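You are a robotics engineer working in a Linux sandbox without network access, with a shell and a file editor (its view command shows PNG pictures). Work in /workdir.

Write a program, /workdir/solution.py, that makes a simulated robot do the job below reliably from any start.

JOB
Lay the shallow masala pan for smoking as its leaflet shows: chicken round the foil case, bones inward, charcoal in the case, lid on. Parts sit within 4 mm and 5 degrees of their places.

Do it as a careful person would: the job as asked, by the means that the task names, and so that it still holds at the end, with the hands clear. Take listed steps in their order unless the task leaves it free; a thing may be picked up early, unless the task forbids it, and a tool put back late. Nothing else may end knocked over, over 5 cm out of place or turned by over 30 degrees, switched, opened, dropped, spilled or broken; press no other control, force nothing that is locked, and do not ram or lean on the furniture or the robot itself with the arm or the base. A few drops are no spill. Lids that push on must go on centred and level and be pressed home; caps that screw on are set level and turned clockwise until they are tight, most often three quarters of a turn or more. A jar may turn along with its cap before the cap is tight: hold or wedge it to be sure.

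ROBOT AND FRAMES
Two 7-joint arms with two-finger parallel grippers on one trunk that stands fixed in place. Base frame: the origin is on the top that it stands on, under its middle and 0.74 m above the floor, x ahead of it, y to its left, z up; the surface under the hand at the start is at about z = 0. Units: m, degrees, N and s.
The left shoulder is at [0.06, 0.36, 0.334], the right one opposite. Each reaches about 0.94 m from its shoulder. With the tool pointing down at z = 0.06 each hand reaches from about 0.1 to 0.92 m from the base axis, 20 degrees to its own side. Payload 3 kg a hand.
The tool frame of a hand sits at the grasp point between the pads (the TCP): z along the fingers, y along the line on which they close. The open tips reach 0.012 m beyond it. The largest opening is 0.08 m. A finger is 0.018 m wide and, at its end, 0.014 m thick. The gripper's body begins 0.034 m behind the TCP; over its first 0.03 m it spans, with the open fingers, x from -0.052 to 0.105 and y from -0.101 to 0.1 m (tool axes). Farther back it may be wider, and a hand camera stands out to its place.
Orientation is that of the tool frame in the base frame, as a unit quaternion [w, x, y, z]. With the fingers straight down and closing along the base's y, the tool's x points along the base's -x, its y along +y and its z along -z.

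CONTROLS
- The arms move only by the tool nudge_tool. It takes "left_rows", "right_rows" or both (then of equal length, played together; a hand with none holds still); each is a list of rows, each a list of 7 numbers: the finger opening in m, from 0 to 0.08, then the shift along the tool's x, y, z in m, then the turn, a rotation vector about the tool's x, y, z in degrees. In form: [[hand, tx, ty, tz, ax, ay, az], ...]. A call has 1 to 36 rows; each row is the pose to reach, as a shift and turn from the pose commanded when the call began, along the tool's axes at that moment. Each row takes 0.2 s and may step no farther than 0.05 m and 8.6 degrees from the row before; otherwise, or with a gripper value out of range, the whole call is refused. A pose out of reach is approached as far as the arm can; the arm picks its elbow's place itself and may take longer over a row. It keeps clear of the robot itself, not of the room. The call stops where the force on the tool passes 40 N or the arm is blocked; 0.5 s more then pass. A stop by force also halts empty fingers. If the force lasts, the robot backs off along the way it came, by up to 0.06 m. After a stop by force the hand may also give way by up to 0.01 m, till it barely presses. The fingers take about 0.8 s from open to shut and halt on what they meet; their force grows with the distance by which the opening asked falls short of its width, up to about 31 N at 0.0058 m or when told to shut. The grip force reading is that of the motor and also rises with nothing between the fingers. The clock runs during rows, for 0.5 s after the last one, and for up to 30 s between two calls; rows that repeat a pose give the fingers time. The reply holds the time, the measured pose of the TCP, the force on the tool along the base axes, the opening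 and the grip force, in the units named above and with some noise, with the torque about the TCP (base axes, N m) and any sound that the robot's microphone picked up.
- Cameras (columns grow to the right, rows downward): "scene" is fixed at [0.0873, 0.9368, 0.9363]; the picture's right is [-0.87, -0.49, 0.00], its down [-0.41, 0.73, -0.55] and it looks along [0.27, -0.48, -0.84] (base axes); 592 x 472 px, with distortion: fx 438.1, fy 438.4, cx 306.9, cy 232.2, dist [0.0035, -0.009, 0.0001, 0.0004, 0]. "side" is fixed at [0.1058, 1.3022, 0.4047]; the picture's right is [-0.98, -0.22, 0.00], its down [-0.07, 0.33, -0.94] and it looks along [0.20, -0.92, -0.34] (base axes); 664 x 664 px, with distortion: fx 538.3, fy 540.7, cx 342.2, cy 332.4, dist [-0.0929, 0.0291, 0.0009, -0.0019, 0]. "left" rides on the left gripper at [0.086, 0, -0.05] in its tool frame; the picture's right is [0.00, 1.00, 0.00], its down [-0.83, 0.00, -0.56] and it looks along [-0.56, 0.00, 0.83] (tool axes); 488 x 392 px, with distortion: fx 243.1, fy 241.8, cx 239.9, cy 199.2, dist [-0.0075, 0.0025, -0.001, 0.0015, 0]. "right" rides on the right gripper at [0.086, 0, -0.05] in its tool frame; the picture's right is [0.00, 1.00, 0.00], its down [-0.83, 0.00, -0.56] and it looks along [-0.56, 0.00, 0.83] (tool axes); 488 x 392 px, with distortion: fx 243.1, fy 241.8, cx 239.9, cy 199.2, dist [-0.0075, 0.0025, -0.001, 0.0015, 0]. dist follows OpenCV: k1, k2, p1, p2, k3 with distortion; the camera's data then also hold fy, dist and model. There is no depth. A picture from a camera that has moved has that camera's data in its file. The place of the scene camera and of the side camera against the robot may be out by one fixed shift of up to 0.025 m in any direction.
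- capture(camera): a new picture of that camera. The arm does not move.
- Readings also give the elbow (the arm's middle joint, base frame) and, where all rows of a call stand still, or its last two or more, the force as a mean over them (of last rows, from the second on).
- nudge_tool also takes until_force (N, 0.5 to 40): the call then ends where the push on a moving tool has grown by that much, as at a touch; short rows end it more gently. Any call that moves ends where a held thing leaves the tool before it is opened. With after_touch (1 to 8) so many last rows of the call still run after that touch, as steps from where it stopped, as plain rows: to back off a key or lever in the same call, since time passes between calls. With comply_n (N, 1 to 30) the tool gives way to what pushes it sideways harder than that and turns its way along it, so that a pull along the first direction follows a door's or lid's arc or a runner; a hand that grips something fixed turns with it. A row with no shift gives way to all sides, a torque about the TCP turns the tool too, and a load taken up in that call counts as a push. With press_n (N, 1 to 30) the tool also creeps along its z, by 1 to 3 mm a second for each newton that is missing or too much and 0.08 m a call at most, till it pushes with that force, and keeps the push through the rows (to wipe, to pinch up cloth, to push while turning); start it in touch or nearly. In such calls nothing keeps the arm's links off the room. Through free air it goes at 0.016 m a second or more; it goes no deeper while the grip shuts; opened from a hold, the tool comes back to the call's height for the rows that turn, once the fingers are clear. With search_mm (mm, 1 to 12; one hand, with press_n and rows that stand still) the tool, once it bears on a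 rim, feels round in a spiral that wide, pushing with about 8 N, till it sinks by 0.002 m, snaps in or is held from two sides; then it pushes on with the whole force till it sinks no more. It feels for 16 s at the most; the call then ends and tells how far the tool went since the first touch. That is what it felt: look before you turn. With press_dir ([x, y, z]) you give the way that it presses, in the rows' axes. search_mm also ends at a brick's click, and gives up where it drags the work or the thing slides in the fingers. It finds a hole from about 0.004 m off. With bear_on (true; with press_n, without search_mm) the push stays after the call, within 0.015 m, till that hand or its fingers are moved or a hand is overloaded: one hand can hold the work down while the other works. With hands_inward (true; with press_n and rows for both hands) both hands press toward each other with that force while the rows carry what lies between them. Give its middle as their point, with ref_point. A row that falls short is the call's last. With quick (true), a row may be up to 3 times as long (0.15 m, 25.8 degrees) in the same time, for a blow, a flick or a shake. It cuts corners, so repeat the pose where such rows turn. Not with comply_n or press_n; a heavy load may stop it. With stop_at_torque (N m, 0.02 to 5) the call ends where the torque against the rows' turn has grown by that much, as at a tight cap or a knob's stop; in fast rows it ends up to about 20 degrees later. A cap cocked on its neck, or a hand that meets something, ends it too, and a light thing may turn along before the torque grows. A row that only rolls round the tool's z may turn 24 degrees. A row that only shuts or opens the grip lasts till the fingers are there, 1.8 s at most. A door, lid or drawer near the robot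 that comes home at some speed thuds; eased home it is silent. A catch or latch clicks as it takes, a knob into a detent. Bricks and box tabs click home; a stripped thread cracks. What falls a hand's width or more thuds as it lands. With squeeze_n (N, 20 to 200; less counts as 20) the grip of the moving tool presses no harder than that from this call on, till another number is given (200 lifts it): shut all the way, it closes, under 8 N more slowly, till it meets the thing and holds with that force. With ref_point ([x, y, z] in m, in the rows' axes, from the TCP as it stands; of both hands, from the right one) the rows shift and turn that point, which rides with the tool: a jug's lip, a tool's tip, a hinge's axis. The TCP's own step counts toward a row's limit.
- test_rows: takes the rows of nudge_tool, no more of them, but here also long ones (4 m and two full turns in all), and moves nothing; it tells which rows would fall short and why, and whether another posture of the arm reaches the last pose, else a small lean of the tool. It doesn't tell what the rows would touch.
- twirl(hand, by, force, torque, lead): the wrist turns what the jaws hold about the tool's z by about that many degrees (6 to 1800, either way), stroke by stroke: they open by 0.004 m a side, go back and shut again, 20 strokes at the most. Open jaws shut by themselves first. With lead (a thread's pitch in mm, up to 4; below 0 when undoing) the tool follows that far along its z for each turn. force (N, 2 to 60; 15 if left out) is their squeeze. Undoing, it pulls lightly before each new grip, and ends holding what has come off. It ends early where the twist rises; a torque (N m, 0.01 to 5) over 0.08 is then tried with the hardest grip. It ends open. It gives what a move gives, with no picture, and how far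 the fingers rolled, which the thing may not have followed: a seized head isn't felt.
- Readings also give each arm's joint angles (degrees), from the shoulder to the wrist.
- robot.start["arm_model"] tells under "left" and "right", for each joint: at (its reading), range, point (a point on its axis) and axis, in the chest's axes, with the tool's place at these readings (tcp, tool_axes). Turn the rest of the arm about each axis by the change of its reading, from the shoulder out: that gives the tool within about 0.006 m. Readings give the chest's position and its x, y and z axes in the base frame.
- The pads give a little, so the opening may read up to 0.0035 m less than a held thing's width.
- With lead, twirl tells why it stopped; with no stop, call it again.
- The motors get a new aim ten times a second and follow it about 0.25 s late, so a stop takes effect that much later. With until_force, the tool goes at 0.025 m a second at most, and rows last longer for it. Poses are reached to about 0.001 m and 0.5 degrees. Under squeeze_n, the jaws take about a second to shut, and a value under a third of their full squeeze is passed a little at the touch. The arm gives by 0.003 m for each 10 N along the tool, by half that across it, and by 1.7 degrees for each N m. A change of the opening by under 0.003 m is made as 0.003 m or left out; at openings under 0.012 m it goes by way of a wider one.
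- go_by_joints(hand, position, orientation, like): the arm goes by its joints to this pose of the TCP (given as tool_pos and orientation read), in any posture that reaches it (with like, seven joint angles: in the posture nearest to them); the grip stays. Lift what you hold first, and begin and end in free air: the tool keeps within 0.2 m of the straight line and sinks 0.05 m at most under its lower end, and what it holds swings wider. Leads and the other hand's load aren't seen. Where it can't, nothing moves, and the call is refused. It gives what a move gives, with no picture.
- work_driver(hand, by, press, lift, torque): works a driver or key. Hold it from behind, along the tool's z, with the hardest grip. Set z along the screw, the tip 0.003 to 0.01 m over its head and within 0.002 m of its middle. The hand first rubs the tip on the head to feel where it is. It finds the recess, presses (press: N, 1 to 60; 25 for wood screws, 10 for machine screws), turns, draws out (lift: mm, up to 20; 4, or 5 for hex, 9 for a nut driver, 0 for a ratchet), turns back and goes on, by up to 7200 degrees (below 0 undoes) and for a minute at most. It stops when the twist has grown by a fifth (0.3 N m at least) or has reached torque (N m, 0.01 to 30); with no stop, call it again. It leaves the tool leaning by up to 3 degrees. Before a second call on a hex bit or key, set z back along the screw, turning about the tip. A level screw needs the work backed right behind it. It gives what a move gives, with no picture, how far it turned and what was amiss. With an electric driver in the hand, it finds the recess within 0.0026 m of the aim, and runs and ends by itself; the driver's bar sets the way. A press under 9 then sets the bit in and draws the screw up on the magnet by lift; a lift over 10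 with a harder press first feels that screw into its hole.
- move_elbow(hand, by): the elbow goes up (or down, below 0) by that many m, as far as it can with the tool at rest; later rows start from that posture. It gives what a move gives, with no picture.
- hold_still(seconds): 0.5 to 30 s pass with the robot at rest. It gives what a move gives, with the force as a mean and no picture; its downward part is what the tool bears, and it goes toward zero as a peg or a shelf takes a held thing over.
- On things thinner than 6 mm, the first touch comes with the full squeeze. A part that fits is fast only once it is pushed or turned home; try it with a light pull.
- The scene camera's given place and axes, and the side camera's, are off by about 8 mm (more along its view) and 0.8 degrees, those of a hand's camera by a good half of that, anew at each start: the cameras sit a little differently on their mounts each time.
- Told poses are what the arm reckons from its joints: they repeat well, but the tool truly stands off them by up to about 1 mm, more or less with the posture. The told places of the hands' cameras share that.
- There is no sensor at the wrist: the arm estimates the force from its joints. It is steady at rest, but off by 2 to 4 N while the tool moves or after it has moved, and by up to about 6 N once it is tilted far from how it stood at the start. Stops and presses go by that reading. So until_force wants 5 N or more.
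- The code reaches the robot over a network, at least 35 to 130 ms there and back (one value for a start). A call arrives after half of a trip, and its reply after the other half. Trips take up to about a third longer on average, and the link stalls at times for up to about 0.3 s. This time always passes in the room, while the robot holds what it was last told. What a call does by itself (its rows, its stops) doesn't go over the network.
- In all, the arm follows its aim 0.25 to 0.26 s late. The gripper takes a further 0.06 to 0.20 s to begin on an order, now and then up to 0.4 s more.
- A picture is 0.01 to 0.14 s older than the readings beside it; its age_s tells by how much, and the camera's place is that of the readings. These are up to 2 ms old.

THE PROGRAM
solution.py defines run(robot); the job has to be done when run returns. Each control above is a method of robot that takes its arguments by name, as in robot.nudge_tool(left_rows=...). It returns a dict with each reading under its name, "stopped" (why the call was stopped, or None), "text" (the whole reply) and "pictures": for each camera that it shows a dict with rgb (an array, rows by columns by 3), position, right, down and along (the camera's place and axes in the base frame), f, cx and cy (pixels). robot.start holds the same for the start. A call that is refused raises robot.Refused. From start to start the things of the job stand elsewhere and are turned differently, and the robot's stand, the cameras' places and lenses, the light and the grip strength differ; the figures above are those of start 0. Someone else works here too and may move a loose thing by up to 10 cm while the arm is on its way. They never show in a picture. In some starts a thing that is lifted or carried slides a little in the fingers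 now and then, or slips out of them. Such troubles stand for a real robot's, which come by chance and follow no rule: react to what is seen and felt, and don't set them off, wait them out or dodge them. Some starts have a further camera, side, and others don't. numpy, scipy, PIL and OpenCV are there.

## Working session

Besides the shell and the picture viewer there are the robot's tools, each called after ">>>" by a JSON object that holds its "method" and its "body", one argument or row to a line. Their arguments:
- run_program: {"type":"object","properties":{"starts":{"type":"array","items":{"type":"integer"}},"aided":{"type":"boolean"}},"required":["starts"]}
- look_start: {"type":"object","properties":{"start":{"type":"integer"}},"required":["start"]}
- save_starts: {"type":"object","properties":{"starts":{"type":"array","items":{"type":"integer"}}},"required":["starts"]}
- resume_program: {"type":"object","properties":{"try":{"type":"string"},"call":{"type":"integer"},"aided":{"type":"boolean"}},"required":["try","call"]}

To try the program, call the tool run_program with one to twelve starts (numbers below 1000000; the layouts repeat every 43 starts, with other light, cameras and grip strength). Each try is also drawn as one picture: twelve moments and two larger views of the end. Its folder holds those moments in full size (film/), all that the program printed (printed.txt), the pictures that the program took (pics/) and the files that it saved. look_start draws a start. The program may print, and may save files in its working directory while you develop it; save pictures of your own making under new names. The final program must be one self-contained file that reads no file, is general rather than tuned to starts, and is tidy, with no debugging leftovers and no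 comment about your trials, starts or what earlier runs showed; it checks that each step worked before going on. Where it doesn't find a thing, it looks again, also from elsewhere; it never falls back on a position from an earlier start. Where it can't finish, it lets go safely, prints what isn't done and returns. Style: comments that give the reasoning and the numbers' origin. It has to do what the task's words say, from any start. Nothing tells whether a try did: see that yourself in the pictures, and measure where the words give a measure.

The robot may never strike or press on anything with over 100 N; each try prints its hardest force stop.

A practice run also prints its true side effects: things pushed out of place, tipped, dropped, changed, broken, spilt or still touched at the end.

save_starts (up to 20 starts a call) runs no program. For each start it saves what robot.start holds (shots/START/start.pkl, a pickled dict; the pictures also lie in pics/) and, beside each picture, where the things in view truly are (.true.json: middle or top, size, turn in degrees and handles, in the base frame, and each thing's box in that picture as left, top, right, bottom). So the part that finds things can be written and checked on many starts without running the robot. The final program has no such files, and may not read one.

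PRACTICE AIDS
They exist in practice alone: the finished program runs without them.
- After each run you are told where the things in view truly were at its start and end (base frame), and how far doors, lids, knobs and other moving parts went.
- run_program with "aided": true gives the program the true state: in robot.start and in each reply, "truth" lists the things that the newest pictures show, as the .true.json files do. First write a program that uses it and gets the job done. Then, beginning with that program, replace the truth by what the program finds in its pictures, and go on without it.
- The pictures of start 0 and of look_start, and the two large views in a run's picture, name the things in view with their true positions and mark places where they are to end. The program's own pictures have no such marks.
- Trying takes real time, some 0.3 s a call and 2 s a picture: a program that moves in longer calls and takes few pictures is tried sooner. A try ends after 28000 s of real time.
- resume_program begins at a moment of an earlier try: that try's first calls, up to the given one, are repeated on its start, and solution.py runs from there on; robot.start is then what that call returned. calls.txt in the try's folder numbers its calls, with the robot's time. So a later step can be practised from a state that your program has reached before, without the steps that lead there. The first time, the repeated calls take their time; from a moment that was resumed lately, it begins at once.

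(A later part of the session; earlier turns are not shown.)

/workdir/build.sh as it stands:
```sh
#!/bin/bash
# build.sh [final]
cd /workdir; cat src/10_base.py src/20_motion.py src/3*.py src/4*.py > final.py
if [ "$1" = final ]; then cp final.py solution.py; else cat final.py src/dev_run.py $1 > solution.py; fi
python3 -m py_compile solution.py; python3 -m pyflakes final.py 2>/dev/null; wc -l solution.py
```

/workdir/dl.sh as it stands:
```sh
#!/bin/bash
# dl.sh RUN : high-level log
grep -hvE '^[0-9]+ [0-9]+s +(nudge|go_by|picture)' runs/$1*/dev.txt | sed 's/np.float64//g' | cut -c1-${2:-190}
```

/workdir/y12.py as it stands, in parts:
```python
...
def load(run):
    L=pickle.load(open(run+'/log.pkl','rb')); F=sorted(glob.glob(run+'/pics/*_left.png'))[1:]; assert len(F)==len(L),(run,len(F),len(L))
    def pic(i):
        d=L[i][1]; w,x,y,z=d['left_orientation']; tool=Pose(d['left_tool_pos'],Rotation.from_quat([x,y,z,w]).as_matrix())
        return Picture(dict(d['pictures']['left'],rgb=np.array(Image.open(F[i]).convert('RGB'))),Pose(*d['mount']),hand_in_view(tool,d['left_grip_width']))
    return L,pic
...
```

View /workdir/runs/064_start1298/film.png

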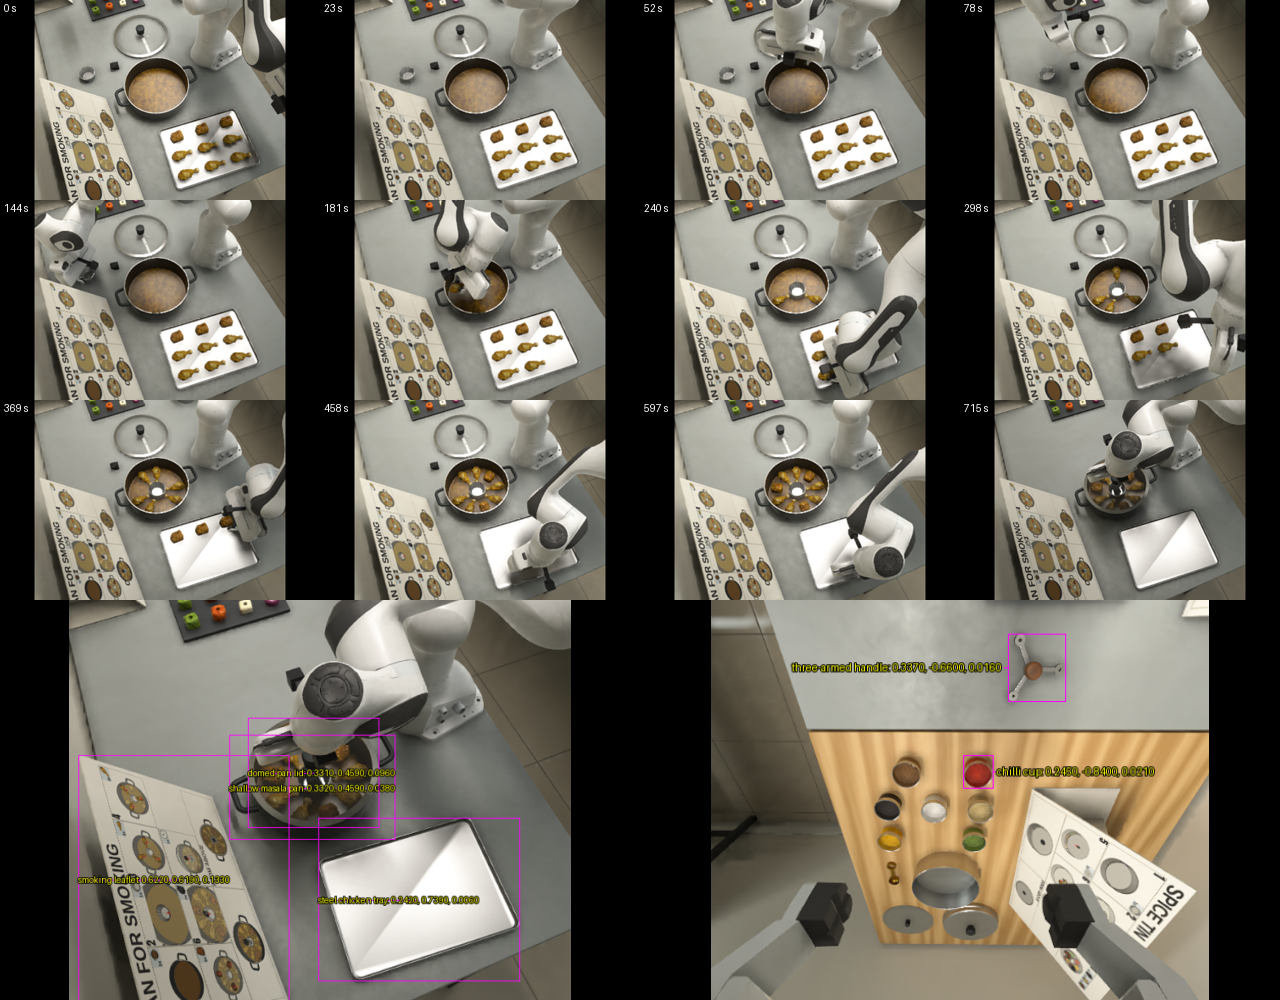

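```bash
cd /workdir && cat src/dev_run.py; cat sm.sh hl.sh; ./build.sh
```

```text
# ================================================================ development harness (not in the final file)
import pickle, time, traceback, sys
np.set_printoptions(suppress=True, linewidth=220)
LOG = []; STATE = dict(calls=0, truth=[], clock=0, tag='')
def DEV(*a): print("%d %.0fs" % (STATE['calls'], STATE['clock']), *a, file=open("dev.txt", "a"))
class Proxy:
    def __init__(s, robot): s.r = robot; s.start = robot.start; s.Refused = robot.Refused
    def __getattr__(s, name):
        f = getattr(s.r, name)
        def call(**k):
            STATE['calls'] += 1
            try: r = f(**k)
            except s.Refused as e: DEV('   REFUSED', name, str(e)[:200]); raise
            STATE['clock'] = r.get('clock', STATE['clock'])
            if name == 'capture':
                STATE['truth'] = r.get('truth', []); who = [fr.name for fr in traceback.extract_stack() if fr.name in TAGS]
                d = {k_: v for k_, v in dict(COOK[0].arm.reply, **r).items() if k_ != 'pictures'}
                d['pictures'] = {c: dict(p, rgb=cv2.imencode('.png', np.asarray(p['rgb'], np.uint8))[1] if False else None) for c, p in r['pictures'].items()}
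                d['mount'] = (COOK[0].scene.mount.p, COOK[0].scene.mount.R); d['call'] = STATE['calls']
                LOG.append(('/'.join(who), d)); DEV('   picture', len(LOG), '/'.join(who))
            elif name == 'test_rows':
                if 'every row' not in r['text']: DEV('   test', r['text'][:260])
            else:
                side = k.get('hand') or ('left' if 'left_rows' in k else 'right')
                DEV('     ', name[:5], r[side + '_tool_pos'], np.round(r[side + '_joint angles']).astype(int).tolist(), r[side + '_ft_force'], r[side + '_grip_width'], 'STOPPED ' + str(r['stopped']) if r['stopped'] else '', {a: b for a, b in k.items() if a in ('until_force',)} or '', r['text'][r['text'].find('sound'):][:80] if 'sound' in r['text'] else '')
            return r
        return call
TAGS = ('survey', 'find', 'confirm', 'approach', 'take', 'set_down', 'withdraw', 'misplaced', 'has_shifted', 'overviews', 'look_into_pan', 'check'); COOK = []
KEY = {'pan': 'masala', 'foil case': 'case', 'chunk': 'thigh'}
def against(thing, pose=None):
    pose = pose or thing.pose
    if pose is None: return 'none'
    T = [t for t in STATE['truth'] if KEY.get(thing.name, thing.name) in t['name']]
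    o = '%s yaw %.1f tilt %.0f' % (pose.p.round(4), pose.yaw, np.degrees(np.arccos(np.clip(pose.R[2, 2], -1, 1))))
    if not T: return o
    t = min(T, key=lambda t: apart(t['centre'], pose.p)); e = (pose.p - t['centre']) * 1000
    return o + ' ERR %.1f %.1f yaw %.1f (true z %.4f tilt %s)' % (e[0], e[1], (pose.yaw - t['yaw'] + 180) % 360 - 180 if thing.turn or thing.name == 'pan' else 0, t['centre'][2], t['tilt'])
def wrap(cls, name, before=None, after=None):
    f = getattr(cls, name)
    def g(self, *a, **k):
        if before: before(self, *a)
        try: r = f(self, *a, **k)
        except Failed as e: DEV('  !!', name, e, 'match %.2f' % STATE.get('match', 0)); raise
        if after: after(self, r, *a)
        return r
    g.__name__ = name; setattr(cls, name, g)
def _fit(s, r, *a): STATE['match'] = r[0]; STATE['fits'] = (STATE.get('fits', []) + [round(r[0], 2)])[-3:]; STATE['fit'] = r[1]
wrap(Shape, 'fit', after=_fit)
wrap(Scene, 'see', after=lambda s, r, t, *a: DEV('  see', t.name, STATE['fits'][-3 if t.name == 'charcoal' else -1:], 'TIPPED' * bool(t.tipped), against(t)))
wrap(Scene, 'confirm', after=lambda s, r, t, p, *a: DEV('  confirm', t.name, r, STATE['fits'], against(t) if r else against(t, p)))
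wrap(Scene, 'check', after=lambda s, r, t, *a: DEV('  check', t.name, r, '%.2f' % STATE['match'], ((STATE['fit'].p - t.pose.p) * 1000).round(1), against(t)))
wrap(Scene, 'find', before=lambda s, t, *a: DEV(' FIND', t.name))
wrap(Scene, 'spot', after=lambda s, r, ts, *a: [DEV('  spot', t.name, against(t)) for t in ts])
wrap(Scene, 'survey', after=lambda s, r: DEV('SURVEYED mount', (s.mount.p * 1000).round(1), Rotation.from_matrix(s.mount.R).as_rotvec(degrees=True).round(2), 'pan', against(s.pan), 'leaflets', [l.p.round(2) for l in s.arm.room.leaflets]))
def _grip(t, g): w = t.pose @ g.pose; return 'yaw %.0f lean %.0f width %.3f' % (w.yaw, np.degrees(np.arcsin(w.R[2, 0])), g.width)
wrap(Cook, 'take'); wrap(Cook, 'approach', before=lambda s, t, g, *a: DEV(' TAKE', t.name, t.pose.p.round(3), _grip(t, g), 'cost %.0f' % s.cost(t, g, t.pose)))
def _off(s, r, stroke):
    t, (base, place) = STATE['thing'], STATE['goal']
    e = (base.pose @ place).inv() @ t.pose; o = 'seen %s %s' % ((e.p * 1000).round(1), Rotation.from_matrix(e.R).as_rotvec(degrees=True).round(1))
    T = [u for u in STATE['truth'] if KEY.get(t.name, t.name) in u['name']]; P = [u for u in STATE['truth'] if 'masala' in u['name']]
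    if T and P and base is s.scene.pan:
        u = min(T, key=lambda u: apart(u['centre'], t.pose.p)); G = flat(*P[0]['centre'][:2], 0, (P[0]['yaw'] + 90) % 180 - 90) @ place
        o += ' TRUE %s yaw %.0f tilt %s' % ((G.inv()(u['centre']) * 1000).round(1), (u['yaw'] - G.yaw + 180) % 360 - 180 if t.turn else 0, u['tilt'])
    DEV(' LAID' if base is s.scene.pan else ' STAGED', t.name, o)
def _wd(s, p): STATE['goal'] = (s.scene.pan, p); DEV(' SET', s.held.name, p.p.round(3), round(p.yaw))
wrap(Cook, 'way_down', before=_wd)
def _sd(s, st):
    STATE['thing'] = s.held
    if not s.scene.pan.holds(st[-1].p): STATE['goal'] = (s.scene.tray, s.scene.tray.pose.inv() @ st[-1] @ s.hold)
wrap(Cook, 'set_down', before=_sd, after=_off)
wrap(Scene, 'see_held_lid', after=lambda s, r, p, e: DEV('  held lid', STATE['fits'], ((s.lid.pose.p - e.p) * 1000).round(1), round(s.lid.pose.gap(e)[1], 1)))
wrap(Cook, 'lay', before=lambda s, t, p: DEV('LAY', t.name))
wrap(Cook, 'misplaced', after=lambda s, r: DEV('MISPLACED', r and r.name), before=lambda s: DEV('INSPECT'))
wrap(Cook, 'right_charcoal', before=lambda s, t: DEV(' RIGHT charcoal'))
wrap(Cook, 'advance'); wrap(Cook, 'move_lid')
_init = Cook.__init__
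def _init2(s, robot): _init(s, robot); COOK.append(s)
Cook.__init__ = _init2
_run = run
def run(robot):
    t0 = time.time()
    try: _run(Proxy(robot))
    finally: pickle.dump(LOG, open('log.pkl', 'wb')); DEV('END real %.0f cpu %.0f' % (time.time() - t0, time.process_time()))
#!/bin/bash
# sm.sh RUN : one line per laid thing, and troubles
for d in runs/$1*; do echo "== $d $(tail -1 $d/dev.txt)"; sed 's/np.float64//g' $d/dev.txt | grep -E "LAID|!!|FIND|passed its limit" | grep -v '!! advance' | awk -v s="$(grep SURVEYED $d/dev.txt | cut -d' ' -f1)" '$1>s || /!!/' | sed -E 's/ [0-9]+s +/ /; s/seen \[ *([^ ]+) +([^ ]+) +[^ ]+ *\] \[ *[^ ]+ +[^ ]+ +([^ ]+) *\]/s(\1 \2 \3)/; s/TRUE \[ *([^ ]+) +([^ ]+) +[^ ]+ *\] yaw ([^ ]+) tilt ([0-9]+)/T(\1 \2 \3 t\4)/; s/LAID //; s/drumstick/dr/; s/nudge.*STOPPED.*/40N/' | cut -c1-90 | paste -sd'|' ; done
#!/bin/bash
# hl.sh RUN_start FROM TO [width]: compact high-level log between two calls
./dl.sh $1 400 | awk -v a=$2 -v b=$3 '$1>=a && $1<=b' | sed -E 's/ [0-9]+s / /; s/\(true z ([0-9.]+) tilt/(z\1 t/; s/ +/ /g; s/drumstick/dr/' | grep -v '!! advance' | cut -c1-${4:-130}
1839 solution.py
```

>>> {"method": "run_program", "body": {
  "starts": [1293,1296,1298],
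  "aided": true
}}

```text
start 1293: the program ran to its end; ended at 902 s after 712 calls; force stops 0; side effects: none; picture: runs/065_start1293/film.png
truly, at the start (base frame, m): shallow masala pan middle [0.337, 0.447, 0.038], turned -3.0 degrees; marinated drumstick middle [0.199, 0.806, 0.019], turned 1.0 degrees; marinated drumstick middle [0.205, 0.738, 0.019], turned 1.0 degrees; marinated thigh chunk middle [0.21, 0.671, 0.02], turned 1.0 degrees; marinated drumstick middle [0.296, 0.815, 0.019], turned 5.0 degrees; marinated drumstick middle [0.302, 0.747, 0.019], turned 5.0 degrees; marinated thigh chunk middle [0.307, 0.679, 0.02], turned 5.0 degrees; marinated drumstick middle [0.394, 0.823, 0.019], turned 9.0 degrees; marinated drumstick middle [0.4, 0.755, 0.019], turned 9.0 degrees; marinated thigh chunk middle [0.405, 0.687, 0.02], turned 9.0 degrees; pleated foil case middle [0.52, 0.174, 0.015], turned 23.0 degrees; charcoal chunk middle [0.399, 0.226, 0.012], turned -118.0 degrees; domed pan lid middle [0.215, 0.14, 0.029], turned -178.0 degrees; green tikka cube middle [0.446, -0.055, 0.026], turned -83.0 degrees; orange tikka cube middle [0.378, -0.055, 0.026], turned -97.0 degrees; green tikka cube middle [0.446, -0.125, 0.026], turned -97.0 degrees
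truly, at the end (base frame, m): shallow masala pan middle [0.337, 0.447, 0.038], turned -3.0 degrees; marinated drumstick middle [0.412, 0.454, 0.023], turned 9.0 degrees; marinated drumstick middle [0.307, 0.377, 0.023], turned -113.0 degrees; marinated thigh chunk middle [0.406, 0.4, 0.024], turned -33.0 degrees; marinated drumstick middle [0.293, 0.508, 0.023], turned 128.0 degrees; marinated drumstick middle [0.263, 0.464, 0.023], turned 167.0 degrees; marinated thigh chunk middle [0.341, 0.53, 0.024], turned 86.0 degrees; marinated drumstick middle [0.391, 0.502, 0.023], turned 48.0 degrees; marinated drumstick middle [0.356, 0.373, 0.023], turned -71.0 degrees; marinated thigh chunk middle [0.262, 0.408, 0.024], turned -152.0 degrees; pleated foil case middle [0.336, 0.446, 0.023], turned 19.0 degrees; charcoal chunk middle [0.336, 0.447, 0.028], turned -3.0 degrees; domed pan lid middle [0.336, 0.447, 0.096], turned -105.0 degrees; steel chicken tray middle [0.301, 0.745, 0.006], turned -85.0 degrees; smoking leaflet middle [0.629, 0.63, 0.133], turned -90.0 degrees; three-armed handle middle [0.337, -0.66, 0.016], turned -90.0 degrees
truly, parts that move: light switch rocker turns from -7 (shut) to 7 (open) degrees: 7 at the start, 7 to 7 on the way, 7 at the end

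start 1296: the program ran to its end; ended at 412 s after 332 calls; force stops 0; side effects: none; picture: runs/065_start1296/film.png
truly, at the start (base frame, m): shallow masala pan middle [0.312, 0.502, 0.038], turned 5.0 degrees; marinated drumstick middle [0.243, 0.866, 0.019], turned 1.0 degrees; marinated drumstick middle [0.249, 0.798, 0.019], turned 1.0 degrees; marinated thigh chunk middle [0.254, 0.73, 0.02], turned 1.0 degrees; marinated drumstick middle [0.341, 0.874, 0.019], turned 5.0 degrees; marinated drumstick middle [0.346, 0.806, 0.019], turned 5.0 degrees; marinated thigh chunk middle [0.351, 0.738, 0.02], turned 5.0 degrees; marinated drumstick middle [0.439, 0.882, 0.019], turned 9.0 degrees; marinated drumstick middle [0.444, 0.815, 0.019], turned 9.0 degrees; marinated thigh chunk middle [0.449, 0.747, 0.02], turned 9.0 degrees; pleated foil case middle [0.676, 0.266, 0.015], turned 11.0 degrees; charcoal chunk middle [0.499, 0.149, 0.012], turned 53.0 degrees; domed pan lid middle [0.263, 0.184, 0.029], turned 92.0 degrees; green tikka cube middle [0.446, -0.005, 0.026], turned -83.0 degrees; orange tikka cube middle [0.379, -0.005, 0.026], turned -97.0 degrees; green tikka cube middle [0.446, -0.075, 0.026], turned -97.0 degrees
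truly, at the end (base frame, m): shallow masala pan middle [0.312, 0.502, 0.038], turned 5.0 degrees; marinated drumstick middle [0.243, 0.866, 0.019], turned 1.0 degrees; marinated drumstick middle [0.249, 0.798, 0.019], turned 1.0 degrees; marinated thigh chunk middle [0.254, 0.73, 0.02], turned 1.0 degrees; marinated drumstick middle [0.341, 0.874, 0.019], turned 5.0 degrees; marinated drumstick middle [0.346, 0.806, 0.019], turned 5.0 degrees; marinated thigh chunk middle [0.351, 0.738, 0.02], turned 5.0 degrees; marinated drumstick middle [0.439, 0.882, 0.019], turned 9.0 degrees; marinated drumstick middle [0.444, 0.815, 0.019], turned 9.0 degrees; marinated thigh chunk middle [0.449, 0.747, 0.02], turned 9.0 degrees; pleated foil case middle [0.485, 0.395, 0.015], turned 45.0 degrees; charcoal chunk middle [0.499, 0.149, 0.012], turned 53.0 degrees; domed pan lid middle [0.263, 0.184, 0.029], turned 92.0 degrees; paneer cube middle [0.312, -0.145, 0.022], turned -83.0 degrees; onion chunk middle [0.245, -0.145, 0.021], turned -97.0 degrees; paneer cube middle [0.312, -0.075, 0.022], turned -90.0 degrees
truly, parts that move: light switch rocker turns from -7 (shut) to 7 (open) degrees: 7 at the start, 7 to 7 on the way, 7 at the end
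foil case: it has slipped out of the fingers
Stopped: the foil case is nowhere to be seen. Not done: foil case, drumstick, drumstick, drumstick, drumstick, drumstick, drumstick, chunk, chunk, chunk, charcoal, lid.

start 1298: the program ran to its end; ended at 720 s after 606 calls; force stops 0; side effects: none; picture: runs/065_start1298/film.png
truly, at the start (base frame, m): shallow masala pan middle [0.332, 0.459, 0.038], turned 0.0 degrees; marinated drumstick middle [0.151, 0.816, 0.019], turned -9.0 degrees; marinated drumstick middle [0.146, 0.748, 0.019], turned -9.0 degrees; marinated thigh chunk middle [0.139, 0.681, 0.02], turned -9.0 degrees; marinated drumstick middle [0.249, 0.808, 0.019], turned -5.0 degrees; marinated drumstick middle [0.244, 0.74, 0.019], turned -5.0 degrees; marinated thigh chunk middle [0.237, 0.673, 0.02], turned -5.0 degrees; marinated drumstick middle [0.347, 0.8, 0.019], turned -1.0 degrees; marinated drumstick middle [0.341, 0.732, 0.019], turned -1.0 degrees; marinated thigh chunk middle [0.335, 0.665, 0.02], turned -1.0 degrees; pleated foil case middle [0.572, 0.275, 0.015], turned -121.0 degrees; charcoal chunk middle [0.455, 0.275, 0.012], turned -96.0 degrees; domed pan lid middle [0.293, 0.155, 0.029], turned -178.0 degrees; green tikka cube middle [0.446, -0.055, 0.026], turned -83.0 degrees; orange tikka cube middle [0.378, -0.055, 0.026], turned -97.0 degrees; green tikka cube middle [0.446, -0.125, 0.026], turned -97.0 degrees
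truly, at the end (base frame, m): shallow masala pan middle [0.332, 0.459, 0.038], turned 0.0 degrees; marinated drumstick middle [0.407, 0.472, 0.023], turned 9.0 degrees; marinated drumstick middle [0.381, 0.517, 0.023], turned 50.0 degrees; marinated thigh chunk middle [0.332, 0.543, 0.024], turned 90.0 degrees; marinated drumstick middle [0.285, 0.517, 0.023], turned 129.0 degrees; marinated drumstick middle [0.259, 0.473, 0.023], turned 169.0 degrees; marinated thigh chunk middle [0.259, 0.418, 0.024], turned -151.0 degrees; marinated drumstick middle [0.306, 0.389, 0.023], turned -109.0 degrees; marinated drumstick middle [0.357, 0.388, 0.023], turned -71.0 degrees; marinated thigh chunk middle [0.404, 0.417, 0.024], turned -30.0 degrees; pleated foil case middle [0.331, 0.459, 0.023], turned 15.0 degrees; domed pan lid middle [0.332, 0.458, 0.096], turned -117.0 degrees; smoking leaflet middle [0.622, 0.619, 0.133], turned -88.0 degrees; steel chicken tray middle [0.242, 0.739, 0.006], turned -95.0 degrees; three-armed handle middle [0.337, -0.66, 0.016], turned -90.0 degrees; chilli cup middle [0.245, -0.84, 0.021], turned -90.0 degrees
foil case: it is not where it was
```

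```bash
cd /workdir && ./hl.sh 065_start1296 60 200 150 | head -50; grep -n "slipped" -B14 -A10 runs/065_start1296/dev.txt | sed 's/np.float64//g' | cut -c1-170 | head -50
```

```text
65 confirm charcoal True [1.01, 1.12, 1.12] [0.4988 0.1489 0.0121] yaw 54.5 tilt 92 ERR -0.2 -0.1 yaw 1.5 (z0.0120 t 92)
65 FIND tray
70 confirm tray True [1.4, 1.39, 1.4] [0.3464 0.8043 0. ] yaw 5.0 tilt 0 ERR 1.4 -0.7 yaw 90.0 (z0.0060 t 0)
70 spot dr [0.2442 0.8647 0.0195] yaw 0.9 tilt 0 ERR 1.2 -1.3 yaw -0.1 (z0.0190 t 0)
70 spot dr [0.2497 0.7976 0.0195] yaw 1.1 tilt 0 ERR 0.7 -0.4 yaw 0.1 (z0.0190 t 0)
70 spot dr [0.3464 0.8061 0.0195] yaw 4.3 tilt 0 ERR 0.4 0.1 yaw -0.7 (z0.0190 t 0)
70 spot dr [0.3408 0.8733 0.0195] yaw 4.9 tilt 0 ERR -0.2 -0.7 yaw -0.1 (z0.0190 t 0)
70 spot dr [0.4436 0.8145 0.0195] yaw 9.2 tilt 0 ERR -0.4 -0.5 yaw 0.2 (z0.0190 t 0)
70 spot dr [0.4383 0.8819 0.0195] yaw 9.5 tilt 0 ERR -0.7 -0.1 yaw 0.5 (z0.0190 t 0)
70 spot chunk [0.255 0.7304 0.0201] yaw 0.0 tilt 0 ERR 1.0 0.4 yaw -1.0 (z0.0200 t 0)
70 spot chunk [0.3524 0.739 0.0201] yaw 4.6 tilt 0 ERR 1.4 1.0 yaw -0.4 (z0.0200 t 0)
70 spot chunk [0.45 0.7471 0.0201] yaw 9.8 tilt 0 ERR 1.0 0.1 yaw 0.8 (z0.0200 t 0)
70 SURVEYED mount [ 1. 1.3 12.5] [0.14 0.1 0.11] pan [0.3122 0.5014 0. ] yaw 4.6 tilt 0 ERR 0.2 -0.6 yaw -0.4 (z0.0380 t 0) leaflets [array([0.53, 0.7
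70 LAY foil case
70 TAKE foil case [0.678 0.265 0. ] yaw 0 lean 45 width 0.062 cost 73
80 see foil case [1.45] [0.6772 0.266 0. ] yaw 0.0 tilt 0 ERR 1.2 0.0 yaw 0.0 (z0.0150 t 0)
82 see foil case [1.27] [0.6759 0.2662 0. ] yaw 0.0 tilt 0 ERR -0.1 0.2 yaw 0.0 (z0.0150 t 0)
87 SET foil case [0. 0. 0.008] 180
89 !! way_down it has slipped out of the fingers match 1.27
90 FIND foil case
100 confirm foil case False [0.15, 0.53, 0.54] [0.4935 0.3872 0. ] yaw 0.0 tilt 0 ERR 8.5 -7.8 yaw 0.0 (z0.0150 t 180)
124 confirm foil case False [0.17, 0.64, 0.61] [0.486 0.3951 0. ] yaw 0.0 tilt 0 ERR 1.0 0.1 yaw 0.0 (z0.0150 t 180)
130 confirm foil case False [0.17, 0.64, 0.61] [0.4524 0.5258 0. ] yaw 0.0 tilt 0 ERR -32.6 130.8 yaw 0.0 (z0.0150 t 180)
140 confirm foil case False [0.29, 0.62, 0.51] [ 0.457 -0.1475 0. ] yaw 0.0 tilt 0 ERR -28.0 -542.5 yaw 0.0 (z0.0150 t 180)
143 confirm foil case False [0.51, 0.67, 0.48] [ 0.3826 -0.0676 0. ] yaw 0.0 tilt 0 ERR -102.4 -462.6 yaw 0.0 (z0.0150 t 180)
146 confirm foil case False [0.48, 0.76, 0.57] [ 0.3834 -0.1443 0. ] yaw 0.0 tilt 0 ERR -101.6 -539.3 yaw 0.0 (z0.0150 t 180)
154 confirm foil case False [0.56, 0.61, 0.61] [0.486 0.3933 0. ] yaw 0.0 tilt 0 ERR 1.0 -1.7 yaw 0.0 (z0.0150 t 180)
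160 confirm foil case False [0.56, 0.61, 0.61] [0.4494 0.5275 0. ] yaw 0.0 tilt 0 ERR -35.6 132.5 yaw 0.0 (z0.0150 t 180)
169 confirm foil case False [0.58, 0.59, 0.57] [0.486 0.3936 0. ] yaw 0.0 tilt 0 ERR 1.0 -1.4 yaw 0.0 (z0.0150 t 180)
175 confirm foil case False [0.58, 0.59, 0.57] [0.4515 0.5284 0. ] yaw 0.0 tilt 0 ERR -33.5 133.4 yaw 0.0 (z0.0150 t 180)
187 confirm foil case False [0.64, 0.58, 0.51] [0.4603 0.4019 0.008 ] yaw 0.0 tilt 0 ERR -24.7 6.9 yaw 0.0 (z0.0150 t 180)
190 confirm foil case False [0.51, 0.24, 0.11] [0.47 0.5875 0.008 ] yaw 0.0 tilt 0 ERR -15.0 192.5 yaw 0.0 (z0.0150 t 180)
198 confirm foil case False [0.22, 0.6, 0.52] [0.487 0.3821 0. ] yaw 0.0 tilt 0 ERR 2.0 -12.9 yaw 0.0 (z0.0150 t 180)
100-78 144s       nudge [0.6723, 0.2655, 0.1253] [-6, 28, 12, 116, -139, 11, -41] [-3.0, 1.3, -0.1] 0.0759   
101-80 144s    picture 14 approach
102-80 144s   see foil case [1.45]  [0.6772 0.266  0.    ] yaw 0.0 tilt 0 ERR 1.2 0.0 yaw 0.0 (true z 0.0150 tilt 0)
103-81 145s       nudge [0.6754, 0.2656, 0.0662] [-10, 36, 16, 113, -148, 16, -35] [-3.1, 1.0, -0.3] 0.0759   
104-82 145s    picture 15 approach
105-82 145s   see foil case [1.27]  [0.6759 0.2662 0.    ] yaw 0.0 tilt 0 ERR -0.1 0.2 yaw 0.0 (true z 0.0150 tilt 0)
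106-83 146s       nudge [0.6742, 0.2663, 0.0663] [-9, 36, 15, 114, -147, 16, -36] [-3.5, 1.3, 0.9] 0.0759   
107-84 148s       nudge [0.6759, 0.2662, 0.0341] [-8, 40, 15, 111, -150, 19, -33] [-4.0, 2.1, 0.1] 0.0759  {'until_force': 9} 
108-85 149s       nudge [0.6758, 0.2659, 0.0256] [-9, 42, 16, 111, -152, 20, -32] [-2.9, 3.0, 0.2] 0.0759  {'until_force': 7} 
109-86 151s       nudge [0.6757, 0.2659, 0.0256] [-9, 42, 16, 111, -152, 20, -32] [-2.9, 2.9, 0.3] 0.0616   
110-87 152s       nudge [0.671, 0.2659, 0.1265] [-6, 28, 11, 116, -141, 10, -40] [-2.2, 1.3, 0.1] 0.0616   
111-87 152s  SET foil case [0.    0.    0.008] 180
112-88 154s       go_by [0.667, 0.3318, 0.1533] [-14, 21, 17, 124, -108, 26, -28] [-2.6, -0.7, -0.5] 0.0616   
113-89 156s       go_by [0.6071, 0.4035, 0.1506] [-19, 15, 20, 132, -77, 38, -20] [-3.1, 0.1, -2.2] 0.0383 STOPPED stopped (left hand): the held thing left the tool; the 
114:89 156s   !! way_down it has slipped out of the fingers match 1.27
115:89 156s   !! advance it has slipped out of the fingers match 1.27
116-90 157s       nudge [0.6071, 0.4032, 0.1501] [-19, 16, 20, 132, -77, 38, -20] [-3.0, -0.8, -2.2] 0.0469   
117-90 157s  FIND foil case
118-91 159s       go_by [0.5989, 0.436, 0.1719] [-22, 14, 19, 128, -43, 44, 9] [-0.1, 0.1, -0.2] 0.0469   
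119-92 160s       go_by [0.5947, 0.4295, 0.1965] [-24, 12, 18, 124, -9, 50, 37] [-1.0, -0.4, -0.8] 0.0469   
120-93 162s       go_by [0.616, 0.3994, 0.2445] [-27, 10, 17, 120, 24, 57, 66] [-0.6, 2.1, 0.0] 0.0469   
121-94 163s       nudge [0.616, 0.3996, 0.2443] [-27, 10, 17, 120, 25, 57, 65] [-0.3, 2.5, 0.3] 0.0469   
122-95 163s    picture 16 find
123-96 164s       go_by [0.5674, 0.3951, 0.2085] [-26, 6, 18, 131, 18, 48, 41] [0.1, 0.8, 0.2] 0.0469   
124-97 166s       go_by [0.5155, 0.3907, 0.1763] [-25, 1, 19, 143, 10, 40, 17] [-1.0, -0.2, -0.1] 0.0469   
125-98 167s       go_by [0.4608, 0.3868, 0.1487] [-23, -4, 20, 154, 2, 31, -5] [-0.9, 0.1, -0.3] 0.0469   
```

```bash
cd /workdir && ./sm.sh 065_start1293; ./sm.sh 065_start1298; python3 fe.py 065_start1293;  python3 fe.py 065_start1298
```

```text
== runs/065_start1293 712 902s END real 769 cpu 80
92 foil case s(-0.5 -0.8 -0.) T(-0.9 -1.1 0 t0)|114 FIND pan|135 dr s(0.2 0.1 2.2) T(-0.4 -2.2 2 t0)|163 dr s(-0.4 -0.6 0.2) T(-0.5 -1.6 1 t0)|183 FIND pan|200 dr s(-0.8 -0.2 0.6) T(0.3 -2.5 0 t0)|223 FIND pan|246 dr s(1.8 -0.4 0.4) T(1.4 -2. 1 t0)|276 dr s(-0.3 0.6 0.3) T(0.2 0.1 -0 t0)|304 dr s(0.3 -0.4 2.4) T(0.6 -3.5 2 t0)|337 chunk s(-0. 1. -1.7) T(-0.9 0.3 -1 t0)|363 FIND pan|378 chunk s(0.3 2.1 0.9) T(0.5 0.7 1 t0)|397 FIND pan|420 chunk s(0.2 1. -0.6) T(-0.5 -1.8 0 t0)|593 charcoal s(-1.1 -0.7 0.3) T(-1. -0.1 0 t0)|703 lid s(-0.2 0.5 0.) T(-0.3 1. 0 t0)
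== runs/065_start1298 606 720s END real 638 cpu 74
75 !! see it is not where it was match 0.62|75 !! approach it is not where it was match 0.62|76 FIND foil case|111 foil case s(-0. 0. 0.) T(0.7 0.7 0 t0)|138 dr s(0.1 -0.1 -0.3) T(0.4 -0.2 -1 t0)|168 dr s(-1.4 0.1 -0.3) T(-0.4 -0.5 -1 t0)|196 dr s(-0.9 0. 1.8) T(-1. -0.5 1 t0)|227 dr s(0.3 0.2 -0.4) T(0.2 -0.3 0 t0)|257 dr s(-1.7 -1. 0.) T(-1.4 -1.1 -1 t0)|288 dr s(-0.9 -0.3 -0.6) T(-0.4 -0.8 -1 t0)|320 chunk s(-0.2 -0.4 -0.8) T(0. 0. 0 t0)|353 chunk s(-1. -0.1 -1.2) T(-0.3 -1. -1 t0)|415 chunk s(0. 0.8 -0.3) T(-0.6 -0.4 0 t0)|539 charcoal s(0.2 -0.2 0.9) T(0. 0. 1 t0)|597 lid s(-0.6 -0.2 -0.) T(-0.9 -0.5 0 t0)
065_start1293 12 things; worst drum 3.5 mm, drum 2 deg, drum tilt 0
065_start1298 12 things; worst drum 1.8 mm, drum 1 deg, drum tilt 0
```

```bash
cd /workdir && ./hl.sh 065_start1293 0 720 150 | grep -E "SURVEYED|check pan|confirm pan|LAID" | cut -c1-130 | head -50; awk '{print $4}' runs/064_start1298/calls.txt | sort | uniq -c; awk 'NF>4' runs/064_start1298/calls.txt | head
```

```text
24 confirm pan True [0.16, 2.12, 1.14] [0.3384 0.4534 0. ] yaw -2.9 tilt 0 ERR 1.4 6.4 yaw 0.1 (z0.0380 t 0)
64 SURVEYED mount [-8.1 -2.4 -1.3] [0. 0.14 0.81] pan [0.3357 0.4465 0. ] yaw -3.6 tilt 0 ERR -1.3 -0.5 yaw -0.6 (z0.0380 t 0) lea
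84 check pan True 1.47 [ 0.2 -0.5 0. ] [0.3358 0.4462 0. ] yaw -3.6 tilt 0 ERR -1.2 -0.8 yaw -0.6 (z0.0380 t 0)
92 LAID foil case seen [-0.5 -0.8 -0. ] [ 0. -0. -0.] TRUE [-0.9 -1.1 15. ] yaw 0 tilt 0
120 confirm pan True [0.25, 1.85, 0.84] [0.3361 0.4449 0. ] yaw -3.6 tilt 0 ERR -0.9 -2.1 yaw -0.6 (z0.0380 t 0)
120 check pan False 0.84 [ 0. 0. -2.2] [0.3361 0.4449 0. ] yaw -3.6 tilt 0 ERR -0.9 -2.1 yaw -0.6 (z0.0380 t 0)
127 check pan True 1.90 [0.6 2. 0. ] [0.3365 0.4463 0. ] yaw -3.6 tilt 0 ERR -0.5 -0.7 yaw -0.6 (z0.0380 t 0)
135 LAID dr seen [0.2 0.1 0. ] [-0. 0. 2.2] TRUE [-0.4 -2.2 -0.5] yaw 2 tilt 0
155 check pan True 1.69 [-1.3 0.2 0. ] [0.3356 0.4464 0. ] yaw -3.6 tilt 0 ERR -1.4 -0.6 yaw -0.6 (z0.0380 t 0)
163 LAID dr seen [-0.4 -0.6 0. ] [-0. -0. 0.2] TRUE [-0.5 -1.6 -0.5] yaw 1 tilt 0
187 confirm pan True [0.15, 1.8, 0.81] [0.336 0.445 0. ] yaw -3.6 tilt 0 ERR -1.0 -2.0 yaw -0.6 (z0.0380 t 0)
187 check pan False 0.81 [ 0. 0. -2.4] [0.336 0.445 0. ] yaw -3.6 tilt 0 ERR -1.0 -2.0 yaw -0.6 (z0.0380 t 0)
192 check pan True 1.90 [1.8 0.3 0. ] [0.337 0.4453 0. ] yaw -3.6 tilt 0 ERR -0.0 -1.7 yaw -0.6 (z0.0380 t 0)
200 LAID dr seen [-0.8 -0.2 0. ] [-0. -0. 0.6] TRUE [ 0.3 -2.5 -0.5] yaw 0 tilt 0
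230 confirm pan True [0.14, 1.9, 0.84] [0.3356 0.4451 0. ] yaw -3.6 tilt 0 ERR -1.4 -1.9 yaw -0.6 (z0.0380 t 0)
230 check pan False 0.84 [ 0. 0. -2.4] [0.3356 0.4451 0. ] yaw -3.6 tilt 0 ERR -1.4 -1.9 yaw -0.6 (z0.0380 t 0)
238 check pan True 1.86 [0.3 2.3 0. ] [0.3358 0.4467 0. ] yaw -3.6 tilt 0 ERR -1.2 -0.3 yaw -0.6 (z0.0380 t 0)
246 LAID dr seen [ 1.8 -0.4 0. ] [-0. 0. 0.4] TRUE [ 1.4 -2. -0.5] yaw 1 tilt 0
268 check pan True 1.88 [-0.6 -1. 0. ] [0.3354 0.446 0. ] yaw -3.6 tilt 0 ERR -1.6 -1.0 yaw -0.6 (z0.0380 t 0)
276 LAID dr seen [-0.3 0.6 0. ] [ 0. -0. 0.3] TRUE [ 0.2 0.1 -0.5] yaw -0 tilt 0
296 check pan True 1.51 [2.3 0.7 0. ] [0.3364 0.4462 0. ] yaw -3.6 tilt 0 ERR -0.6 -0.8 yaw -0.6 (z0.0380 t 0)
304 LAID dr seen [ 0.3 -0.4 0. ] [0. 0. 2.4] TRUE [ 0.6 -3.5 -0.5] yaw 2 tilt 0
329 check pan True 1.90 [-0.3 1.1 0. ] [0.3362 0.4469 0. ] yaw -3.6 tilt 0 ERR -0.8 -0.1 yaw -0.6 (z0.0380 t 0)
337 LAID chunk seen [-0. 1. 0.] [ 0. -0. -1.7] TRUE [-0.9 0.3 -0.1] yaw -1 tilt 0
366 confirm pan True [0.19, 1.75, 0.61] [0.3362 0.4448 0. ] yaw -3.6 tilt 0 ERR -0.8 -2.2 yaw -0.6 (z0.0380 t 0)
366 check pan False 0.61 [ 0. 0. -2.6] [0.3362 0.4448 0. ] yaw -3.6 tilt 0 ERR -0.8 -2.2 yaw -0.6 (z0.0380 t 0)
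370 check pan True 1.74 [0.7 0.2 0. ] [0.3367 0.4448 0. ] yaw -3.6 tilt 0 ERR -0.3 -2.2 yaw -0.6 (z0.0380 t 0)
378 LAID chunk seen [0.3 2.1 0. ] [0. 0. 0.9] TRUE [ 0.5 0.7 -0.1] yaw 1 tilt 0
404 confirm pan True [0.26, 1.72, 0.62] [0.3352 0.4454 0. ] yaw -3.6 tilt 0 ERR -1.8 -1.6 yaw -0.6 (z0.0380 t 0)
404 check pan False 0.62 [ 0. 0. -1.4] [0.3352 0.4454 0. ] yaw -3.6 tilt 0 ERR -1.8 -1.6 yaw -0.6 (z0.0380 t 0)
412 check pan True 1.95 [1.9 1.3 0. ] [0.3365 0.4462 0. ] yaw -3.6 tilt 0 ERR -0.5 -0.8 yaw -0.6 (z0.0380 t 0)
420 LAID chunk seen [ 0.2 1. -0. ] [-0. 0. -0.6] TRUE [-0.5 -1.8 -0.1] yaw 0 tilt 0
432 check pan True 1.75 [-0.4 -0.4 0. ] [0.3362 0.446 0. ] yaw -3.6 tilt 0 ERR -0.8 -1.0 yaw -0.6 (z0.0380 t 0)
582 check pan True 1.50 [-0.1 -0.1 0. ] [0.3362 0.4459 0. ] yaw -3.6 tilt 0 ERR -0.8 -1.1 yaw -0.6 (z0.0380 t 0)
593 LAID charcoal seen [-1.1 -0.7 0. ] [ 0. -0. 0.3] TRUE [-1. -0.1 0.1] yaw 0 tilt 0
601 check pan True 1.75 [-0.1 -0.1 0. ] [0.3361 0.4458 0. ] yaw -3.6 tilt 0 ERR -0.9 -1.2 yaw -0.6 (z0.0380 t 0)
695 check pan True 1.71 [-0.8 -0.2 0. ] [0.3356 0.4456 0. ] yaw -3.6 tilt 0 ERR -1.4 -1.4 yaw -0.6 (z0.0380 t 0)
703 LAID lid seen [-0.2 0.5 -1.2] [0.3 0.2 0. ] TRUE [-0.3 1. 29. ] yaw 0 tilt 0
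    106 capture
    179 go_by_joints
    283 nudge_tool
     33 test_rows
```

```bash
cd /workdir && python3 - <<'EOF'
import pickle,glob,re,numpy as np
L=pickle.load(open('runs/065_start1293/log.pkl','rb'))
for t in L[1][1]['truth']+L[3][1]['truth']:
    if 'masala' in t['name']: print(t); break
print([l[0] for l in L[:9]])
R=[]
for f in sorted(glob.glob('runs/0[4-6]*/dev.txt')):
    for l in open(f):
        if 'SURVEYED' in l and 'ERR' in l:
            m=re.search(r'mount \[(.*?)\] \[(.*?)\].*ERR (\S+) (\S+) yaw (\S+)',l)
            R.append([int(f[5:8]),int(f.split('start')[1].split('/')[0]),*map(float,m[1].split()),*map(float,m[2].split()),float(m[3]),float(m[4]),(float(m[5])+90)%180-90]); break
R=np.array(R); np.set_printoptions(precision=2,suppress=True,linewidth=200)
u=R[np.unique(R[:,1],return_index=True)[1]]
print(len(R),len(u)); print('mean',u[:,2:].mean(0)); print('std',u[:,2:].std(0)); print('corr with yaw err',np.corrcoef(u[:,2:].T)[-1])
print(np.sort(u[:,-1]))
EOF
ls runs | cut -c1-3 | uniq -c | tail -25 | paste -sd' '; ls shots | wc -l; df -h . | tail -1
```

```text
{'name': 'shallow masala pan', 'centre': [0.337, 0.447, 0.038], 'size': [0.334, 0.246, 0.075], 'yaw': -3.0, 'tilt': 0, 'foot_top_z': [0.0, 0.075]}
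['survey/overviews', 'survey/overviews', 'survey/overviews', 'survey/find', 'survey', 'survey', 'survey', 'survey/find', 'survey/find']
119 87
mean [-0.12 -0.69  2.71 -0.12  0.13 -0.04 -0.    0.07 -0.06]
std [3.   2.72 5.83 0.25 0.24 0.3  0.63 0.66 0.37]
corr with yaw err [-0.17  0.07 -0.09  0.05  0.23 -0.02 -0.06  0.    1.  ]
[-0.8 -0.8 -0.8 -0.7 -0.7 -0.6 -0.6 -0.6 -0.6 -0.6 -0.5 -0.5 -0.5 -0.5 -0.5 -0.4 -0.4 -0.4 -0.4 -0.4 -0.4 -0.3 -0.3 -0.3 -0.3 -0.3 -0.3 -0.3 -0.3 -0.2 -0.2 -0.2 -0.2 -0.2 -0.2 -0.1 -0.1 -0.1 -0.1
 -0.1  0.   0.   0.   0.   0.   0.   0.   0.   0.   0.   0.   0.   0.1  0.1  0.1  0.1  0.1  0.1  0.1  0.1  0.1  0.1  0.1  0.1  0.2  0.2  0.2  0.2  0.2  0.3  0.3  0.3  0.3  0.3  0.3  0.3  0.3  0.4
  0.4  0.4  0.5  0.6  0.6  0.7  0.7  0.7  0.7]
      2 041       2 042       6 043       3 044       2 045       2 046       2 047       2 048       2 049       2 050       8 051      10 052      12 053      12 054       6 055      12 056       8 057      12 058       1 059       1 060      12 061       1 062       6 063      12 064       3 065
48
/dev/vda        252G  7.7G   74G  10% /
```

```bash
cd /workdir && python3 - <<'EOF'
import json,glob,re,numpy as np
for run in ('runs/064_start1298','runs/065_start1298'):
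    C=[l.split() for l in open(run+'/calls.txt') if l[0].isdigit()]
    J=sorted(glob.glob(run+'/pics/*_left.json'))[1:]
    s='';k=0;t0=0
    for c in C:
        t=float(c[1]); n=c[3]
        if n=='capture':
            p=json.load(open(J[k])); k+=1
            s+=' [%s:%d,%d,%d] '%(c[0],*(np.array(p['position'])*100).round())
        else: s+=n[0]
        t0=t
    print(run,s,'\n')
    break
EOF
tail -3 runs/064_start1298/calls.txt
```

```text
runs/064_start1298 gggnngggn [10:40,30,62] ggn [14:38,70,55] gggn [19:38,-10,55] gggn [24:28,46,33] gn [27:25,46,30] ggggn [33:38,53,30] ggggggn [41:34,37,30] ggn [45:24,15,33] ggn [49:53,32,33] ggn [53:46,28,20] ggn [57:40,30,33] ggn [61:34,28,20] ggn [65:19,74,33] nggggnt [73:53,32,20] n [75:53,32,14] nnnnnggnt [85:27,46,21] nnnnn [91:27,46,15] n [93:27,46,21] nggnt [99:19,81,21] n [101:19,81,15] nnnnngggnt [112:44,48,22] nnnnn [118:44,48,16] n [120:44,48,21] ngggnt [127:28,81,22] n [129:28,81,15] nnnnngggggnt [142:30,50,22] nnnnn [148:27,54,16] n [150:30,50,22] ngggggnt [159:38,80,22] n [161:38,80,16] nnnnnggnt [171:30,37,22] nnnnn [177:30,36,16] n [179:30,37,22] nggnt [185:19,74,21] n [187:18,74,15] nnnnnggggggnt [201:40,54,22] nnnnn [207:40,54,15] n [209:40,54,22] ngggggggnt [220:27,74,22] n [222:27,74,16] nnnnngggnnt [234:24,48,22] nnnnn [240:23,48,16] n [242:24,48,22] ngggggnt [251:38,73,21] n [253:38,73,15] nnnnngnnt [263:35,40,22] nnnnn [269:37,35,15] n [271:35,40,22] nggggnt [279:16,68,22] n [281:16,68,16] nnnnnggggggnt [295:33,56,22] nnnnn [301:33,56,16] n [303:33,56,22] nggggggnt [313:26,67,22] n [315:26,67,16] nnnnngggnt [326:24,41,22] nnnnn [332:24,41,16] n [334:25,41,22] ggn [338:19,74,33] ngggnt [345:33,75,17] n [347:34,75,11] nnnnngntnnnnn [361:26,89,11] n [363:26,89,17] ngggggggnt [374:27,80,22] n [376:27,80,16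] nnnnngggnt [387:42,41,22] nnnnn [393:42,41,16] n [395:42,41,22] gggggn [402:28,46,26] gggn [407:33,41,26] ggggn [413:19,74,32] nggggnt [421:54,27,17] n [423:54,27,11] nnnnnggntnnnnn [438:26,89,11] n [440:25,88,17] gggn [445:19,74,33] ngggnt [452:25,80,22] n [454:25,80,16] nnnnngggggntnnnnn [472:14,81,6] n [474:14,81,12] nggggnt [482:24,73,21] n [484:24,73,16] nnnnnnn [492:24,73,16] n [494:24,73,22] ntn [498:25,73,22] n [500:25,73,16] nnnnnnn [508:25,73,16] n [510:25,73,22] ntn [514:25,73,22] n [516:25,73,16] nnnnngnt [525:26,46,22] nnnnnnnn [534:26,46,16] n [536:26,46,22] gn [539:28,46,26] gggn [544:33,41,26] nggggnt [552:33,56,22] n [554:33,56,16] ngggggn [562:28,46,26] ggn [566:33,41,26] ngggnt [573:24,16,23] n [575:24,16,17] nnnnnntn [584:31,41,30] nnnnn [590:30,41,24] n [592:30,41,30] ggn [596:28,46,26] gggn [601:33,41,26]  

599 714.0 s go_by_joints
600 714.7 s nudge_tool
601 714.8 s capture
```

```bash
cd /workdir && python3 - <<'EOF'
C=[l.split() for l in open('runs/064_start1298/calls.txt') if l[0].isdigit()]
s='';t0=0
for c in C:
    t=float(c[1]); n=c[3]
    if int(c[0])>72: s+=('\n%s: '%c[0] if n=='capture' else '' if n=='test_rows' else ('g' if n[0]=='g' else '')+'%.0f '%((t-t0)*10))
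    t0=t
print(' | '.join(l for l in s.split('\n') if len(l.split())>5))
EOF
```

```text
75: 8 20 11 20 20 g16 g15 8  | 85: 12 19 12 13 13  | 101: 9 19 12 15 16 g20 g17 g18 8  | 112: 13 20 12 12 15  | 120: 19 g14 g14 g21 15  | 129: 8 20 13 17 16 g15 g15 g13 g14 g13 8  | 142: 15 20 11 11 16  | 150: 17 g15 g14 g15 g13 g12 7  | 161: 8 21 12 17 16 g25 g16 15  | 171: 12 19 12 11 16  | 187: 10 19 12 19 16 g19 g16 g15 g14 g14 g15 7  | 201: 14 19 12 13 14  | 209: 16 g15 g14 g14 g15 g14 g15 g15 7  | 222: 8 19 12 17 16 g16 g15 g15 18 7  | 234: 14 20 11 9 15  | 242: 19 g14 g13 g13 g20 g20 8  | 253: 10 19 11 18 15 g16 18 8  | 263: 14 20 11 12 15  | 271: 20 g13 g13 g13 g18 8  | 281: 9 19 11 20 23 g19 g15 g15 g16 g16 g16 8  | 295: 14 19 12 13 21  | 303: 16 g17 g15 g16 g16 g15 g16 8  | 315: 9 19 12 17 17 g16 g14 g14 7  | 326: 12 20 11 14 15  | 338: 20 g14 g13 g12 8  | 347: 8 20 11 18 21 g15 7 15 27 15 12 13  | 363: 19 g14 g12 g15 g15 g15 g15 g15 7  | 376: 9 20 11 15 16 g19 g16 g14 7  | 387: 14 19 12 9 14  | 395: g15 g15 g14 g14 g16 7  | 407: g25 g14 g14 g13 8  | 413: 18 g14 g14 g22 g14 7  | 423: 8 23 11 18 24 g17 g16 8 15 20 11 12 13  | 445: 11 g15 g15 g15 7  | 454: 8 19 11 20 13 g16 g14 g17 g11 g13 7 11 20 11 12 13  | 474: 12 g14 g15 g14 g14 8  | 484: 9 20 11 14 19 20 13  | 500: 9 19 12 13 20 19 15  | 516: 9 19 12 17 16 g25 8  | 525: 21 19 12 11 10 19 19 14  | 544: 16 g16 g14 g14 g18 7  | 554: 13 g18 g20 g14 g22 g14 7  | 566: 14 g16 g15 g15 7  | 575: 7 20 11 13 16 42 7  | 584: 16 20 11 12 15 
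```

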